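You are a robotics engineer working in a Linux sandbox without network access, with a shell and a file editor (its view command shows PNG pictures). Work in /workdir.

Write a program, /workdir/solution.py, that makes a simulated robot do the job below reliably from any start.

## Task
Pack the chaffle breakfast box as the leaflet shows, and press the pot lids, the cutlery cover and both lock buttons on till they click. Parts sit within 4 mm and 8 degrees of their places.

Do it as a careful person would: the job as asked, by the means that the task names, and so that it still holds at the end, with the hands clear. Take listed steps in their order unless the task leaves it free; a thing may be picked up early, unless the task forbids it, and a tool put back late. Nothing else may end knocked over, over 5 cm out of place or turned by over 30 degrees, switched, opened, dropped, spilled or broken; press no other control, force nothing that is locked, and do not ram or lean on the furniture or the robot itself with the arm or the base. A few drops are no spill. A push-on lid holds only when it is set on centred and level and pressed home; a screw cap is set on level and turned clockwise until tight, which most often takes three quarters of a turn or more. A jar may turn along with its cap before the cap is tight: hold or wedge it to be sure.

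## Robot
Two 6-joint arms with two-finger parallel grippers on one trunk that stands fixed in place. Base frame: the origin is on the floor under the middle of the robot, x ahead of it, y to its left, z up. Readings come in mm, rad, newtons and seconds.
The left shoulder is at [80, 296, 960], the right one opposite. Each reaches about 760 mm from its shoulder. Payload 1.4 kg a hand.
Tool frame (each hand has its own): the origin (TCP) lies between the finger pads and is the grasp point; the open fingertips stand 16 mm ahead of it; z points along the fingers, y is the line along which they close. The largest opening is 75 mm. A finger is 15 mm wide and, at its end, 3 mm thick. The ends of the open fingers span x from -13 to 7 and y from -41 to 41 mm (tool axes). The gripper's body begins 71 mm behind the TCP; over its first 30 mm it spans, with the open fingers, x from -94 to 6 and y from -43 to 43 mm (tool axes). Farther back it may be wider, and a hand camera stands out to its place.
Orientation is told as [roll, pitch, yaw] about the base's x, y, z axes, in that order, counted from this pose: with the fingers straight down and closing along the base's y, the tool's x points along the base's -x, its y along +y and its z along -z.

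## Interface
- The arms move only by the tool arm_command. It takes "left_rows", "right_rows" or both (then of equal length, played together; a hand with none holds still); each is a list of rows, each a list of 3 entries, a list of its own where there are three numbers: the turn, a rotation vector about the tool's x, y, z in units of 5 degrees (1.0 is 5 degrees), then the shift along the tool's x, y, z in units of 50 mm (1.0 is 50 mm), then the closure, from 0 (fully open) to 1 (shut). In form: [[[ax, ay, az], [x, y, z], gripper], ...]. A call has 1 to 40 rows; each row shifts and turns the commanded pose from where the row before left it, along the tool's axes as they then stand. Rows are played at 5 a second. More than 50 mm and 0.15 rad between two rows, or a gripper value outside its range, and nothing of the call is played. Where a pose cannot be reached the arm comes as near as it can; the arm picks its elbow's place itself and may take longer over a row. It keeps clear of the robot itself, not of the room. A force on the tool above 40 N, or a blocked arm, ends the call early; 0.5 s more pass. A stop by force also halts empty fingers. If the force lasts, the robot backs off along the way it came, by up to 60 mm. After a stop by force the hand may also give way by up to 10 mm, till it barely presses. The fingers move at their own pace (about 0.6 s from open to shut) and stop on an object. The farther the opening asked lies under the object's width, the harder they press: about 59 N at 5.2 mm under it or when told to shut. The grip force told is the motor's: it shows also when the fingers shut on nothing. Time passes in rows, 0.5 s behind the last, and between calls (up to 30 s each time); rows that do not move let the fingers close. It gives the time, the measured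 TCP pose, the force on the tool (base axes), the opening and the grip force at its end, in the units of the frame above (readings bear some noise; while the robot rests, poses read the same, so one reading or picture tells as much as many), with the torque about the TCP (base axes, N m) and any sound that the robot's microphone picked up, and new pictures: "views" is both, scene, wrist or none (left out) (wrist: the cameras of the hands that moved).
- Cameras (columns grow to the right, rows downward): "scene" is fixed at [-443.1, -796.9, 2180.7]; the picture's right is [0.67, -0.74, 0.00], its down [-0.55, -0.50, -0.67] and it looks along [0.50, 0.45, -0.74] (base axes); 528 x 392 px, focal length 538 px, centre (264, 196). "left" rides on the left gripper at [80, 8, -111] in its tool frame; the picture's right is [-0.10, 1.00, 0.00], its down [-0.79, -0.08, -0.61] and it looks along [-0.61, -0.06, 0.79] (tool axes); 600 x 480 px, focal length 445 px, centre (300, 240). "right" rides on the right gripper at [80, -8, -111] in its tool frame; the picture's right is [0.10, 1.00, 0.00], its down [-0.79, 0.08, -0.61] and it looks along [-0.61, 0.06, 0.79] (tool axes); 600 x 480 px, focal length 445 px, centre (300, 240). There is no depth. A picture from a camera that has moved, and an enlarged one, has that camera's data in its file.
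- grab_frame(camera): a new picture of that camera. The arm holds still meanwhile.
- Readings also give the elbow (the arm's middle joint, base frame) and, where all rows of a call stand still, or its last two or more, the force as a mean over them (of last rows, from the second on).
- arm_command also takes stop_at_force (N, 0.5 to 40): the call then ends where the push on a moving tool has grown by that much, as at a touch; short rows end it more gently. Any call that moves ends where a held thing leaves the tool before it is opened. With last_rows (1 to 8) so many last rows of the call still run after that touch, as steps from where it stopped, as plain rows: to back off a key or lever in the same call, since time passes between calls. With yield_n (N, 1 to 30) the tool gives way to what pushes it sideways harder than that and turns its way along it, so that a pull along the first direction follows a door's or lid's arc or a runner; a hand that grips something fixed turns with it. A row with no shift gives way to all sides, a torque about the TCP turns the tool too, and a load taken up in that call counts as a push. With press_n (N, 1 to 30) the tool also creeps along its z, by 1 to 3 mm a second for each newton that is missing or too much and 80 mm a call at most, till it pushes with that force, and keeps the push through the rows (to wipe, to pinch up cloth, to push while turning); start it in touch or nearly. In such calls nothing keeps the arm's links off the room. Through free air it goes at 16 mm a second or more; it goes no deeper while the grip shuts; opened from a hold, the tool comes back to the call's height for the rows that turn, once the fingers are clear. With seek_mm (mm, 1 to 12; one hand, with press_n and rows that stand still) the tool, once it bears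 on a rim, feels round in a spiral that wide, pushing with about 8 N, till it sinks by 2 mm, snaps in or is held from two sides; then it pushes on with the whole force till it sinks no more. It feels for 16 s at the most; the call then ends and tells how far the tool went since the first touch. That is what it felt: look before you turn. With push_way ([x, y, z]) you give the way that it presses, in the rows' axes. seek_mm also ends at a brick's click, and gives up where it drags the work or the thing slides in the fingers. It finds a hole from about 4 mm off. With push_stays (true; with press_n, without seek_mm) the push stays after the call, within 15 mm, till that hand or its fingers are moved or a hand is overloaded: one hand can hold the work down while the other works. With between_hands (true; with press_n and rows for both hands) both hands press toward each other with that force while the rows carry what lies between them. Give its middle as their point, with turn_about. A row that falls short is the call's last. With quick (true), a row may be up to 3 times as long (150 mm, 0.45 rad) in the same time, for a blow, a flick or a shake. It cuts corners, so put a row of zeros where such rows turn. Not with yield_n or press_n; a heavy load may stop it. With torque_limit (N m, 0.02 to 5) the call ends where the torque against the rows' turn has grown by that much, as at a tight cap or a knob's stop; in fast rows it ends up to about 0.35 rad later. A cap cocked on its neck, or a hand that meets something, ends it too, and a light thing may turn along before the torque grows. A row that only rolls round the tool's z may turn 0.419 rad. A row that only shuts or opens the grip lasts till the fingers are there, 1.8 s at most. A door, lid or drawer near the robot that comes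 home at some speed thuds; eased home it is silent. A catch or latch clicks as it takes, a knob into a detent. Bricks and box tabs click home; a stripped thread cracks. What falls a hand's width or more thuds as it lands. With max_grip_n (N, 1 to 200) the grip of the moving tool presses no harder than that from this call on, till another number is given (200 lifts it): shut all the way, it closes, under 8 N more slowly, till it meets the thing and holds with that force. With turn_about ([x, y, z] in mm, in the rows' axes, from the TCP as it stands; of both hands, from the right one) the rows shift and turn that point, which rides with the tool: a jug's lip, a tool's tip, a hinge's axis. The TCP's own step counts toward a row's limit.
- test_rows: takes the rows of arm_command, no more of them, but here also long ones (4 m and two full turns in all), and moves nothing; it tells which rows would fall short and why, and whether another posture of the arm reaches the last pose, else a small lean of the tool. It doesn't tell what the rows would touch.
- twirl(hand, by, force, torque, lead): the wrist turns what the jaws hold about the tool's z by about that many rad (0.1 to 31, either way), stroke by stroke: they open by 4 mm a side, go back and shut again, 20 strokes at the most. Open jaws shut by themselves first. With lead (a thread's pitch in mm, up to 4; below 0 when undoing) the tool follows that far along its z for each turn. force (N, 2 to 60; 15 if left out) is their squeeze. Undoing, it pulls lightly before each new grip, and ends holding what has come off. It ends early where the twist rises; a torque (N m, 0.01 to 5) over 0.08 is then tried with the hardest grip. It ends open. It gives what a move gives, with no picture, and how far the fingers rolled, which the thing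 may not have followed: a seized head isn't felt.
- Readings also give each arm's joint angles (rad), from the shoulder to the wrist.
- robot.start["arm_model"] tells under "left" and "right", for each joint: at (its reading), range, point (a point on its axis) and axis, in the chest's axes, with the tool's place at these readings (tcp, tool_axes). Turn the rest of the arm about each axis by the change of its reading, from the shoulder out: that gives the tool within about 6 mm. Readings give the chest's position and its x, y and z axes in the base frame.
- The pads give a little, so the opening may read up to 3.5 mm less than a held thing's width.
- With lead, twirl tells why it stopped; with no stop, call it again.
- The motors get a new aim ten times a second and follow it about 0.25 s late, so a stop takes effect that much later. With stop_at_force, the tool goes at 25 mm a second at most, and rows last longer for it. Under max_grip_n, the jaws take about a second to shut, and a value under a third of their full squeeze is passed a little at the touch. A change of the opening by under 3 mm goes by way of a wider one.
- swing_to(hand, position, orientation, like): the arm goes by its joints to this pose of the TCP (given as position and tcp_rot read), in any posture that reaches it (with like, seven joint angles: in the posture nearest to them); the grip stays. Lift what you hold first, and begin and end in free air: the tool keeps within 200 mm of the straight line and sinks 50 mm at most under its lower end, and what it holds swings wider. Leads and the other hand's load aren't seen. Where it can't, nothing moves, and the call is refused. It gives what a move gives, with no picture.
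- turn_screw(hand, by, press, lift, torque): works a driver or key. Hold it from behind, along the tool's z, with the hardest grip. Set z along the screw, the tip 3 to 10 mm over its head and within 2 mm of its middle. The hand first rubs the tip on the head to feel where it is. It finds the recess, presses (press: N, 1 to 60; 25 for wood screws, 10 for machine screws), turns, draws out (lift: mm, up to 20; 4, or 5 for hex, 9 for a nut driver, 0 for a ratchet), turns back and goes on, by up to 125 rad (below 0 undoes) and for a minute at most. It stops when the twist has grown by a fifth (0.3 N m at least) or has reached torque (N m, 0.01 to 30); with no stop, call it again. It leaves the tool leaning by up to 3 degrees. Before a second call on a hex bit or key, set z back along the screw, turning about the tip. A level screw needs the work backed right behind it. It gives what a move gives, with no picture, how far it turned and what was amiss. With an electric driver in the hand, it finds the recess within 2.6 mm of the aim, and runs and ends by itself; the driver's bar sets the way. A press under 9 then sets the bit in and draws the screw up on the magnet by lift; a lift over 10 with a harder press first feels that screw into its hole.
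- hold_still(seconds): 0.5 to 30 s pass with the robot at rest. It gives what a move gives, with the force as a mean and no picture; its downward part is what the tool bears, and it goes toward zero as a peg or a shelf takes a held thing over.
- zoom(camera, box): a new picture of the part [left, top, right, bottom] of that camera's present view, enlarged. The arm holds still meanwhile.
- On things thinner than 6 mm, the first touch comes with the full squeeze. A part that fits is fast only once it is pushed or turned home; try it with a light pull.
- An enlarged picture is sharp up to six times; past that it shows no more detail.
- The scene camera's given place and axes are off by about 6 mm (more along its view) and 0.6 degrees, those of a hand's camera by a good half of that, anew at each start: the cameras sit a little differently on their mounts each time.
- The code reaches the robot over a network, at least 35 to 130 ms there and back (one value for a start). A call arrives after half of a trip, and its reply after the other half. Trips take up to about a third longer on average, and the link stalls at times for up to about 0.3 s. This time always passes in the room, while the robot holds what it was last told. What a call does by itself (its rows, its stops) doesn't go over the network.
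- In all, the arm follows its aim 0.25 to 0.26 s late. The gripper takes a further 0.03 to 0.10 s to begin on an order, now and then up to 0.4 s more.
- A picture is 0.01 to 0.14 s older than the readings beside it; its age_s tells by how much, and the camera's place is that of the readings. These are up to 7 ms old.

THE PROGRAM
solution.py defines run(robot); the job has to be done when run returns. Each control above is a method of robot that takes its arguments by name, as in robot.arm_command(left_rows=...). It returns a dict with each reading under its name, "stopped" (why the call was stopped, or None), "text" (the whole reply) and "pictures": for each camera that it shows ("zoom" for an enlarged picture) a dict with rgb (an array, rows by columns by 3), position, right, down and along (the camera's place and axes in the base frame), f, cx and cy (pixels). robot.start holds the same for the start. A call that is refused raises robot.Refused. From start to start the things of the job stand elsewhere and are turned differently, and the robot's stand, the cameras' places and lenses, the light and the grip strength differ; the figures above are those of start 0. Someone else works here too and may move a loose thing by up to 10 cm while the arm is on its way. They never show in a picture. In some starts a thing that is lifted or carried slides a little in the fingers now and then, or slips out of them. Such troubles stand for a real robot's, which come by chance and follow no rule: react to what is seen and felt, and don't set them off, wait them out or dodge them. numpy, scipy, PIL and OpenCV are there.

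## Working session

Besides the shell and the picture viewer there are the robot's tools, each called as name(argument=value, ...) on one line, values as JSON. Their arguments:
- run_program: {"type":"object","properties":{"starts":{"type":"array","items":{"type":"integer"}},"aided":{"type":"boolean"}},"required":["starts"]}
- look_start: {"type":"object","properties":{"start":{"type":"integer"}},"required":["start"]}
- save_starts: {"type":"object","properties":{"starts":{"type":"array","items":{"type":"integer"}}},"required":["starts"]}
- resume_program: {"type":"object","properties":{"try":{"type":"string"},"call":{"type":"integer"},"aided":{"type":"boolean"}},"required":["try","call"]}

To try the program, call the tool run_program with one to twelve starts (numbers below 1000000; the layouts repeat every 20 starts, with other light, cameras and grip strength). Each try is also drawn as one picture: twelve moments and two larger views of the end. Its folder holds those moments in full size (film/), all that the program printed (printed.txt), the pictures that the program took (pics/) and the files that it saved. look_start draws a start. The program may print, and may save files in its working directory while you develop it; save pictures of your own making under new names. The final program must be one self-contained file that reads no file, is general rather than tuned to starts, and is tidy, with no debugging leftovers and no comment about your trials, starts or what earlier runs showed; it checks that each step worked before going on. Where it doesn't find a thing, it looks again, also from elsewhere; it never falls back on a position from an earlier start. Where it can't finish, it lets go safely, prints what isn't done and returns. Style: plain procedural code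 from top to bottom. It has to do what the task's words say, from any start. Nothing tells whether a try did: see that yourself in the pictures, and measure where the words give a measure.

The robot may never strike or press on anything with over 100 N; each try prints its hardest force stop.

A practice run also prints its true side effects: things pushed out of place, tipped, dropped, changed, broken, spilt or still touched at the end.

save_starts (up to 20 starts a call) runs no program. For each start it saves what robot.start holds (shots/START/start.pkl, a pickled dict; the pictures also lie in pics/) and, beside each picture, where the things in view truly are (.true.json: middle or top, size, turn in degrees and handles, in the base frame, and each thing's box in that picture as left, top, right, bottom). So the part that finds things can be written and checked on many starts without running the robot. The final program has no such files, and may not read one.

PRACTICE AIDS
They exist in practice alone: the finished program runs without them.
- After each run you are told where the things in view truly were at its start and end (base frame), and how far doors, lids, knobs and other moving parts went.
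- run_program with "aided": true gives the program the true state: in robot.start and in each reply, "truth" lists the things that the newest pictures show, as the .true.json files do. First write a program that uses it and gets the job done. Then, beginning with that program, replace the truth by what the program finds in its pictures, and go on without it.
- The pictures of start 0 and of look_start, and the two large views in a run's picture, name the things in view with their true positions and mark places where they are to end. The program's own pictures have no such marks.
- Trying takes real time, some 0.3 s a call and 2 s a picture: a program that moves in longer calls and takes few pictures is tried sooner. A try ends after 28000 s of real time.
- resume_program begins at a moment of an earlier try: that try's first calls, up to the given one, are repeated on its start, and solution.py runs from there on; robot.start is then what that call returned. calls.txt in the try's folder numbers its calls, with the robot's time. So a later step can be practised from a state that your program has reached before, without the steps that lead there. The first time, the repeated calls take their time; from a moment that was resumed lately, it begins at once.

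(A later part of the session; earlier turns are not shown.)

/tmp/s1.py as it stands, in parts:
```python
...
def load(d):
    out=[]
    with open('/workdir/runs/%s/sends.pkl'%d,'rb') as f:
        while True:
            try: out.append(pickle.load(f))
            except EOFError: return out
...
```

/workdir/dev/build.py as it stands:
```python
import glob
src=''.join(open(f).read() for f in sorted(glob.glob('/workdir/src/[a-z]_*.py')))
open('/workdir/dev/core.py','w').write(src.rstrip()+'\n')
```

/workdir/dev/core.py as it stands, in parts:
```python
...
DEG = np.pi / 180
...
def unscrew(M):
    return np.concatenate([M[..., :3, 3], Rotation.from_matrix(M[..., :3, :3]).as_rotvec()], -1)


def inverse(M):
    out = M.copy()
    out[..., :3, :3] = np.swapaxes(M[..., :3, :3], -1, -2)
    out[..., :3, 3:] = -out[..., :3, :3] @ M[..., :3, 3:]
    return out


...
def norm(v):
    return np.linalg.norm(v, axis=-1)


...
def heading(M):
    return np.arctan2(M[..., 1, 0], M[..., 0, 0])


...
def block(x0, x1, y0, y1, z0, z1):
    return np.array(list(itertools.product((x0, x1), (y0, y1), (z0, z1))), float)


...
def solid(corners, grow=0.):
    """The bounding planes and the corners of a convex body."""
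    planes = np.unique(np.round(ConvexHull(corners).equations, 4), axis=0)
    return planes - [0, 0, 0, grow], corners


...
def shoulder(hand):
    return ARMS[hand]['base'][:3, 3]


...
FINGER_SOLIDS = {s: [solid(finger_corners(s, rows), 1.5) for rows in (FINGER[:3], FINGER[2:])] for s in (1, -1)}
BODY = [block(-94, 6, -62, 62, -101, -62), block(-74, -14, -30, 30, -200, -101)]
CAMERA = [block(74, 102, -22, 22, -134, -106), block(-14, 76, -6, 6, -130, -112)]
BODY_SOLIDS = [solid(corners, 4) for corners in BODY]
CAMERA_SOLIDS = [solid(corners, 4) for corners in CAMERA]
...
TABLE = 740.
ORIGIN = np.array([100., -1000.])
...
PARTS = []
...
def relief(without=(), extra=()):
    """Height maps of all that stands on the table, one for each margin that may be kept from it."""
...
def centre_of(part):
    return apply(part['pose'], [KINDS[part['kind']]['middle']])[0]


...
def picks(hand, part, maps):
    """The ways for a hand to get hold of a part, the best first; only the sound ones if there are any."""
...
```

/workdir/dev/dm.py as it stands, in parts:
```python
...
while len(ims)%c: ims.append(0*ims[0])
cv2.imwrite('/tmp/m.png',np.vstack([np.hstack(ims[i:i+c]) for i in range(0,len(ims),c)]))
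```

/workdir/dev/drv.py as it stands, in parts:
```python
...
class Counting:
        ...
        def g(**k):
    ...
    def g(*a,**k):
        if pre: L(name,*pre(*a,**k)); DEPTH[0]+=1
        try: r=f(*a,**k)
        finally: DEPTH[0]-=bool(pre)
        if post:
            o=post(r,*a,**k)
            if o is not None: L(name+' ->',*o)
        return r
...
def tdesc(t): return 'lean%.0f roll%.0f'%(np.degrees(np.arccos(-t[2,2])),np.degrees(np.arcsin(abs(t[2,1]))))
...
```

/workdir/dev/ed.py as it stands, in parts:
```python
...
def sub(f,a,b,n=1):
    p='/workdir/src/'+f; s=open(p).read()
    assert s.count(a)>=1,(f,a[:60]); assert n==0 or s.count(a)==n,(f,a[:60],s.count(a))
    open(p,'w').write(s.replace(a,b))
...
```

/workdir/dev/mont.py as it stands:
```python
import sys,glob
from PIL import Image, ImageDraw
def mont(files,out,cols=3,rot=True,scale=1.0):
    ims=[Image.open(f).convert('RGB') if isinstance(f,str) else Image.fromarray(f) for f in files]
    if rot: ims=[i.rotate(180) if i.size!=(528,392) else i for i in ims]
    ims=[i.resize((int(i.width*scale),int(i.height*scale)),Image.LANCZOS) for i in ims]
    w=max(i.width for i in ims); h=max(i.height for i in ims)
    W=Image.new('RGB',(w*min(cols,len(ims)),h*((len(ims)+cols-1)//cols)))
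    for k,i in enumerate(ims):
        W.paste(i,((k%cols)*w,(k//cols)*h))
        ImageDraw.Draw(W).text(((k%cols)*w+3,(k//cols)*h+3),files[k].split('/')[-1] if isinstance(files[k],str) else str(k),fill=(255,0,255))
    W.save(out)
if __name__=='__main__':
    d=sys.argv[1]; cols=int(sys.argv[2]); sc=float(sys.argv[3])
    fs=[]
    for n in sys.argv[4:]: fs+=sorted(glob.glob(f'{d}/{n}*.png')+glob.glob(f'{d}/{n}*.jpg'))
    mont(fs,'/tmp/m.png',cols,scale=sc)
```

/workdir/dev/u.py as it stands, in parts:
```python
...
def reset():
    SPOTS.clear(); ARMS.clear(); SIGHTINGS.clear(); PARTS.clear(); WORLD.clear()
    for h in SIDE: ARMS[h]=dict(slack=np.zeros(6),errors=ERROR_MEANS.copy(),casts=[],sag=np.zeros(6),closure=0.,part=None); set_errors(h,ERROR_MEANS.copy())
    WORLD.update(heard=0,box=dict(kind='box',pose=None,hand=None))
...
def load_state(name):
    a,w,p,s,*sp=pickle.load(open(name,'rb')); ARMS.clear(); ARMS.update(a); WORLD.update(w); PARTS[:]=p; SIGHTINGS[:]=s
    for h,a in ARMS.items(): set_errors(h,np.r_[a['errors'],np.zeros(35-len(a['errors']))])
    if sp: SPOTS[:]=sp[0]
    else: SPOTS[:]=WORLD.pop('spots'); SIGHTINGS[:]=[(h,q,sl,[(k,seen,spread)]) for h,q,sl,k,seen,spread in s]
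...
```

```bash
cd /workdir; cat dev/ed.py; python3 - <<'E'
import sys; sys.path.insert(0,'dev')
from ed import *
sub('c_arm',"BODY = [block(-94, 6, -62, 62, -101, -62), block(-74, -14, -30, 30, -200, -101)]",
 "BODY = [block(-94, 6, -44, 44, -101, -71), block(-74, -14, -30, 30, -200, -101)]")
sub('c_arm',"BODY_SOLIDS = [solid(corners, 4) for corners in BODY]","BODY_SOLIDS = [solid(corners, 4) for corners in (block(-94, 6, -62, 62, -101, -62), BODY[1])]")
E
python3 dev/build.py; cat > /tmp/f3.py <<'E'
import sys; sys.path.insert(0,'/workdir/dev')
from u import *
import drv
for s in sys.argv[1].split(','):
    reset(); load_state('/workdir/states/start%s/state.pkl'%s); maps=relief()
    for p in PARTS:
        v=(centre_of(p)-shoulder('left'))[:2]
        if p['kind'] in('chaffle','ice pack','sausage') and norm(v)>690 and centre_of(p)[1]>0:
            t=time.time(); g=picks('left',p,maps); a=abs((heading(p['pose'])-np.arctan2(v[1],v[0])+np.pi/2)%np.pi-np.pi/2)/DEG
            print(s,p['kind'],'%.0f@%.0f'%(norm(v),a),len(g['mark']),'%.1fs'%(time.time()-t),end=' ')
            if len(g['mark']): print('mark %.1f'%g['mark'][0],g['sound'][0],drv.tdesc(p['pose']@g['tool'][0]),'span %.0f'%g['span'][0],'at',g['grip'][0][:3,3].round(),'z',g['grip'][0][:3,2].round(1),'slant',(unscrew(g['tool'][0]@inverse(g['grip'][0]))[3:]/DEG).round())
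            else: print()
E
python3 /tmp/f3.py 1,3,4,6,8,10,12,17,19
```

```text
import re
def sub(f,a,b,n=1):
    p='/workdir/src/'+f; s=open(p).read()
    assert s.count(a)>=1,(f,a[:60]); assert n==0 or s.count(a)==n,(f,a[:60],s.count(a))
    open(p,'w').write(s.replace(a,b))
def put(f,name,text):
    """replace a top-level function (text may hold several, or be empty)"""
    p='/workdir/src/'+f; s=open(p).read()
    m=re.search(r'^def %s\(.*?(?=^\S|\Z)'%name,s,re.S|re.M) if False else re.search(r'^def %s\([^\n]*\n(?:(?:[ \t][^\n]*)?\n)*'%name,s+'\n',re.M)
    assert m,(f,name)
    tail=s[m.end():]; new=s[:m.start()]+(text.strip('\n')+'\n\n\n' if text.strip() else '')+tail
    open(p,'w').write(new.rstrip('\n')+'\n')
1 ice pack 691@1 1499 0.6s mark 6.7 True lean49 roll0 span 24 at [-27.   0.  48.] z [ 0.8  0.  -0.7] slant [ 0. -0.  0.]
1 chaffle 708@89 0 0.3s 
3 ice pack 739@86 498 1.2s mark -2.3 False lean63 roll39 span 51 at [10.  0. 35.] z [-0.6 -0.  -0.8] slant [-42.  -0.  34.]
4 ice pack 736@49 607 0.9s mark 1.3 False lean64 roll38 span 40 at [18.  0. 37.] z [-0.8  0.  -0.6] slant [38. -0. -5.]
6 chaffle 737@89 0 0.9s 
8 ice pack 724@73 799 0.8s mark -1.4 False lean62 roll35 span 51 at [27.  0. 36.] z [ 0.6  0.  -0.8] slant [40.  0. 44.]
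8 chaffle 710@60 586 0.6s mark 0.9 False lean63 roll42 span 32 at [-15.   0.  30.] z [-0.8  0.  -0.6] slant [42.  0. -4.]
10 ice pack 726@30 876 0.6s mark 3.3 False lean61 roll1 span 45 at [-26.   0.  44.] z [ 0.9 -0.  -0.5] slant [  1.  -0. -38.]
10 chaffle 693@30 881 0.6s mark 5.1 False lean55 roll0 span 26 at [-9.  0. 40.] z [ 0.8  0.  -0.6] slant [ 0. -0. 33.]
12 ice pack 749@75 0 0.8s 
17 chaffle 729@59 698 0.7s mark 1.2 False lean63 roll40 span 30 at [-5.  0. 34.] z [ 0.8 -0.  -0.7] slant [-40.   0. -12.]
19 chaffle 747@69 768 1.2s mark -2.7 False lean56 roll54 span 30 at [-7.  0. 34.] z [ 0.2  0.  -1. ] slant [55. -0.  5.]Traceback (most recent call last):
  File "<stdin>", line 3, in <module>
  File "/workdir/dev/ed.py", line 3, in sub
    p='/workdir/src/'+f; s=open(p).read()
                           ~~~~^^^
FileNotFoundError: [Errno 2] No such file or directory: '/workdir/src/c_arm'
```

```bash
cd /workdir; sed -i "s#p='/workdir/src/'+f;#p='/workdir/src/'+f+('' if f.endswith('.py') else '.py');#" dev/ed.py; python3 - <<'E'
import sys; sys.path.insert(0,'dev')
from ed import *
sub('c_arm',"BODY = [block(-94, 6, -62, 62, -101, -62), block(-74, -14, -30, 30, -200, -101)]",
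 "BODY = [block(-94, 6, -44, 44, -101, -71), block(-74, -14, -30, 30, -200, -101)]")
sub('c_arm',"BODY_SOLIDS = [solid(corners, 4) for corners in BODY]","BODY_SOLIDS = [solid(corners, 4) for corners in (block(-94, 6, -62, 62, -101, -62), BODY[1])]")
E
python3 dev/build.py; python3 /tmp/f3.py 1,3,4,6,8,12,17,19; cat > /tmp/f4.py <<'E'
import sys; sys.path.insert(0,'/workdir/dev')
from u import *
import drv
ims=[]
for s in sys.argv[1].split(','):
    reset(); load_state('/workdir/states/start%s/state.pkl'%s); maps=relief()
    h=np.clip((maps[0]-TABLE)*3,0,255).astype(np.uint8); im=cv2.applyColorMap(h,cv2.COLORMAP_JET)
    c=(shoulder('left')[:2]-ORIGIN)[::-1].astype(int)
    for r in (500,600,700,750): cv2.circle(im,tuple(map(int,c)),r,(255,255,255),1)
    im=im[150:820,1000:1700][::-1,::-1].copy(); cv2.putText(im,s,(5,25),0,1,(255,255,255),2); ims.append(cv2.resize(im,None,fx=.57,fy=.57,interpolation=cv2.INTER_AREA))
cv2.imwrite('/tmp/m.png',np.vstack([np.hstack(ims[:4]),np.hstack(ims[4:])]))
E
python3 /tmp/f4.py 1,3,4,6,8,12,17,19
```

```text
1 ice pack 691@1 1391 0.7s mark 6.7 True lean49 roll0 span 24 at [-29.   0.  47.] z [ 0.8  0.  -0.7] slant [0. 0. 0.]
1 chaffle 708@89 0 0.4s 
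3 ice pack 739@86 554 0.6s mark -2.5 False lean63 roll39 span 51 at [16.  0. 35.] z [-0.6 -0.  -0.8] slant [-42.  -0.  34.]
4 ice pack 736@49 555 0.6s mark 1.3 False lean63 roll36 span 39 at [23.  0. 38.] z [-0.8  0.  -0.6] slant [36.  0. -4.]
6 chaffle 737@89 0 0.4s 
8 ice pack 724@73 999 0.5s mark 0.7 False lean49 roll41 span 47 at [-2.  0. 39.] z [-0.3  0.  -0.9] slant [ 42.   0. -20.]
8 chaffle 710@60 786 0.3s mark 2.1 False lean62 roll39 span 27 at [10.  0. 33.] z [-0.8  0.  -0.6] slant [39. -0. -2.]
12 ice pack 749@75 0 0.4s 
17 chaffle 729@59 786 0.4s mark 1.3 False lean63 roll41 span 29 at [-9.  0. 32.] z [ 0.7 -0.  -0.7] slant [-41.  -0. -11.]
19 chaffle 747@69 609 0.5s mark -1.6 False lean56 roll49 span 35 at [-7.  0. 32.] z [ 0.4  0.  -0.9] slant [50. -0. 17.]
```

View /tmp/m.png

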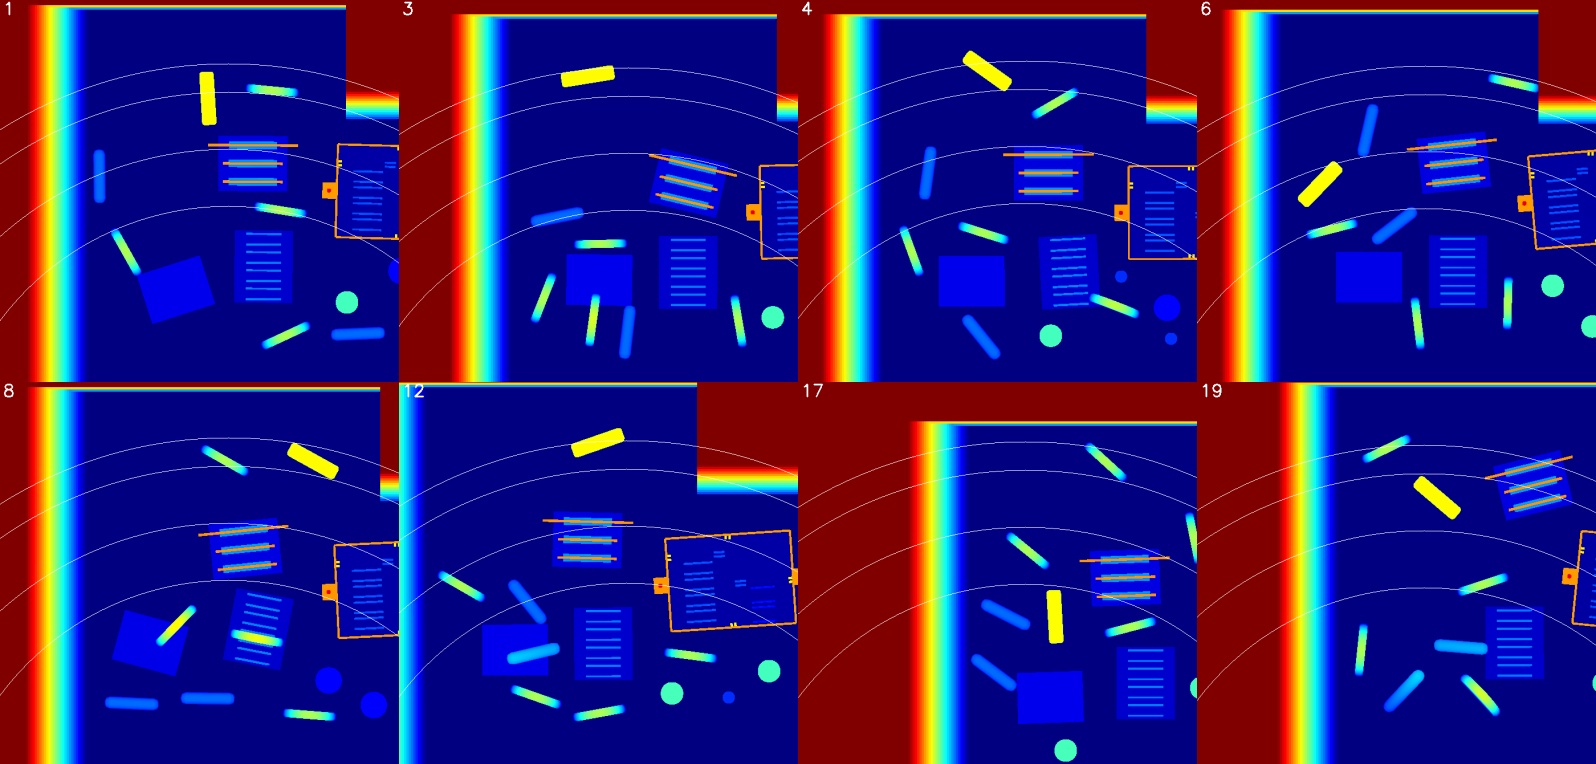

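```bash
cd /workdir; sed -i "s/; maps=relief()$/; PARTS[:]=[p for p in PARTS if 'divider' not in p['kind'] and p['kind']!='sausage']; maps=relief()/" /tmp/f3.py; python3 /tmp/f3.py 1,3,4,6,8,12,17,19
```

```text
1 ice pack 691@1 1535 0.6s mark 7.1 True lean54 roll0 span 24 at [-12.   0.  49.] z [ 0.8 -0.  -0.6] slant [-0.  0.  0.]
1 chaffle 708@89 1392 0.5s mark 1.6 False lean49 roll46 span 37 at [-4.  0. 34.] z [-0.1  0.  -1. ] slant [ 47.  -0. -20.]
3 ice pack 739@86 623 0.6s mark -2.1 False lean64 roll40 span 51 at [ 3.  0. 35.] z [-0.6 -0.  -0.8] slant [-43.  -0.  32.]
4 ice pack 736@49 746 0.6s mark 1.3 False lean63 roll36 span 39 at [26.  0. 38.] z [-0.8  0.  -0.6] slant [37. -0. -3.]
6 chaffle 737@89 725 0.4s mark -1.4 False lean63 roll44 span 36 at [-2.  0. 32.] z [-0.6 -0.  -0.8] slant [-46.  -0.  28.]
8 ice pack 724@73 939 0.4s mark 0.6 False lean51 roll44 span 47 at [-5.  0. 38.] z [-0.3  0.  -0.9] slant [ 45.   0. -16.]
8 chaffle 710@60 1077 0.5s mark 3.2 False lean60 roll31 span 25 at [11.  0. 35.] z [-0.8  0.  -0.6] slant [ 31.  -0. -16.]
12 ice pack 749@75 387 0.7s mark -2.9 False lean64 roll39 span 48 at [31.  0. 36.] z [-0.7 -0.  -0.7] slant [-42.  -0.  30.]
17 chaffle 729@59 1133 0.5s mark 1.5 False lean62 roll39 span 28 at [-12.   0.  32.] z [ 0.7 -0.  -0.7] slant [-39.   0. -10.]
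19 chaffle 747@69 772 0.9s mark -1.4 False lean57 roll51 span 33 at [ 1.  0. 34.] z [ 0.4  0.  -0.9] slant [52. -0. 16.]
```

```bash
cd /workdir; for f in runs/01[5-9]*/log.txt runs/020*/log.txt; do grep -B2 -E "left the tool|is not in the (left|right) hand" $f | grep -v way_down | tr -s ' ' | cut -c1-125 | grep -E "set_down|grab|hand_over|!!!|drag" | sed "s#^#${f:5:11} #"; done | head -40; echo; grep -h "still_held True" runs/020*/log.txt | tr -s ' ' | cut -c1-90 | awk '{$1="";$2="";print}' | tr '\n' ';' | sed 's/still_held True slid//g' | cut -c1-1500
```

```text
017_start0/  272.6 c195 p50 set_down left long divider [416. -68. 743.] drop 0.00 lean51 roll0
017_start0/  280.3 c198 p50 recover !!! the left arm stopped: stopped in row 9 (left hand): the held thing left the tool; the commanded p
017_start0/  280.3 c198 p50 set_down left long divider [416. -68. 743.] drop 0.00 lean51 roll0
017_start0/  289.5 c203 p52 recover !!! the long divider is not in the left hand [18.1, 21.7]
017_start2/  252.7 c184 p53 grab -> opening 0.00
017_start2/  257.1 c189 p54 recover !!! the long divider is not in the left hand [18.0, 21.9]
017_start2/  457.9 c338 p91 hand_over right sausage [397. -59. 856.] [-27. -12. 10.] mark 7.51
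017_start2/  470.0 c344 p93 recover !!! the sausage is not in the right hand [38.0, 34.6]
017_start3/  583.8 c422 p118 recover !!! the left arm stopped: stopped in row 1 (left hand): the held thing left the tool; the commanded 
017_start3/  607.7 c442 p121 set_down left ice pack [543. -40. 743.] drop 16.78 lean58 roll3
017_start3/  611.5 c444 p121 recover !!! the left arm stopped: stopped in row 9 (left hand): the held thing left the tool; the commanded 
020_start5/  437.8 c323 p81 recover !!! the short divider is not in the right hand [17.1, 18.3]
020_start7/  425.3 c315 p71 grab -> opening 18.60
020_start7/  428.4 c317 p71 recover !!! the left arm stopped: stopped in row 4 (left hand): the held thing left the tool; the commanded p
020_start9/  854.6 c618 p146 set_down right lid [ 489. -345. 802.] drop 0.00 lean51 roll1
020_start9/  869.8 c624 p148 recover !!! the lid is not in the right hand [75.3, 17.9]

  p89  [ 3.1 -0.1 1.4 0.6 -5.6 0.2];  p91  [-2.2 -0.4 -0.6 0. 5.8 0.1];  p109  [ 0.9 -0.2 8. 0.9 -2.8 0. ];  p144  [-0.4 0.3 1.3 -0.3 -2.4 0.2];  p146  [ 1.1 0.1 -2.9 -0.2 3.5 0.1];  p150  [-0.6 0.2 2. -0.2 -2.4 0. ];  p74  [-1.2 -0.4 -1.6 0.2 -0.5 -0. ];  p184  [ 4. 0.1 0. -0. -2.6 -0. ];  p186  [ 9.4 -0.2 -5.5 -0.5 2.3 -0.1];  p200  [-1.8 0.2 1.6 0.1 -0.6 0.1];  p90  [ 5.3 0.2 8.1 0.5 -9.3 -0.2];  p92  [-6.3 0.2 -2.9 0.1 9.7 0.2];  p96  [ 3.4 0.3 3. 0.5 -6.6 0.3];  p98  [-3.6 0.1 -2.6 0.2 6.4 -0. ];  p102  [ 6.8 0.3 0.1 0.4 -8.2 -0. ];  p108  [-3.4 -0. 0.4 -0.3 5. 0. ];  p112  [ 6.2 0.2 1.3 0.4 -8.2 0.2];  p161  [ 2.1 -0.2 -0.6 0. -6.6 0. ];  p146  [-0.6 0.3 2.2 1.2 -0.1 -0.2];
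```

```bash
cd /workdir; python3 - <<'E'
import json,glob
for s in range(20):
    T={}
    for f in glob.glob('/workdir/shots/%d/pics/*.true.json'%s):
        d=json.load(open(f)); 
        if s==0 and 'scene' in f: print(type(d), (d if isinstance(d,list) else list(d.items()))[:1], [k for t in d for k in t if k not in('name','centre','size','yaw','tilt','box')][:10])
        for t in d: T[t['name']]=t
    print(s,[round(T[n]['yaw']) if n in T else None for n in('breakfast box','breakfast box lid','travel fork','travel spoon','cutlery cover')],end='; ')
E
```

```text
<class 'dict'> [('time_s', 0.0)] ['t', 'i', 'm', 'e', '_', 's', 't', 'h', 'i', 'n']Traceback (most recent call last):
  File "<stdin>", line 7, in <module>
TypeError: string indices must be integers, not 'str'
```

```bash
cd /workdir; python3 - <<'E'
import json,glob
for s in range(20):
    T={}
    for f in glob.glob('/workdir/shots/%d/pics/*.true.json'%s):
        d=json.load(open(f)); 
        if s==0 and 'scene' in f: print(list(d), {k for t in d['things'] for k in t})
        for t in d['things']: T[t['name']]=t
    print(s,[round(T[n]['yaw']) if n in T else None for n in('breakfast box','breakfast box lid','travel fork','travel spoon')],end='; ')
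E
ls pics | head
```

```text
['time_s', 'things'] {'size', 'box', 'tilt', 'yaw', 'name', 'foot_top_z', 'centre'}
```

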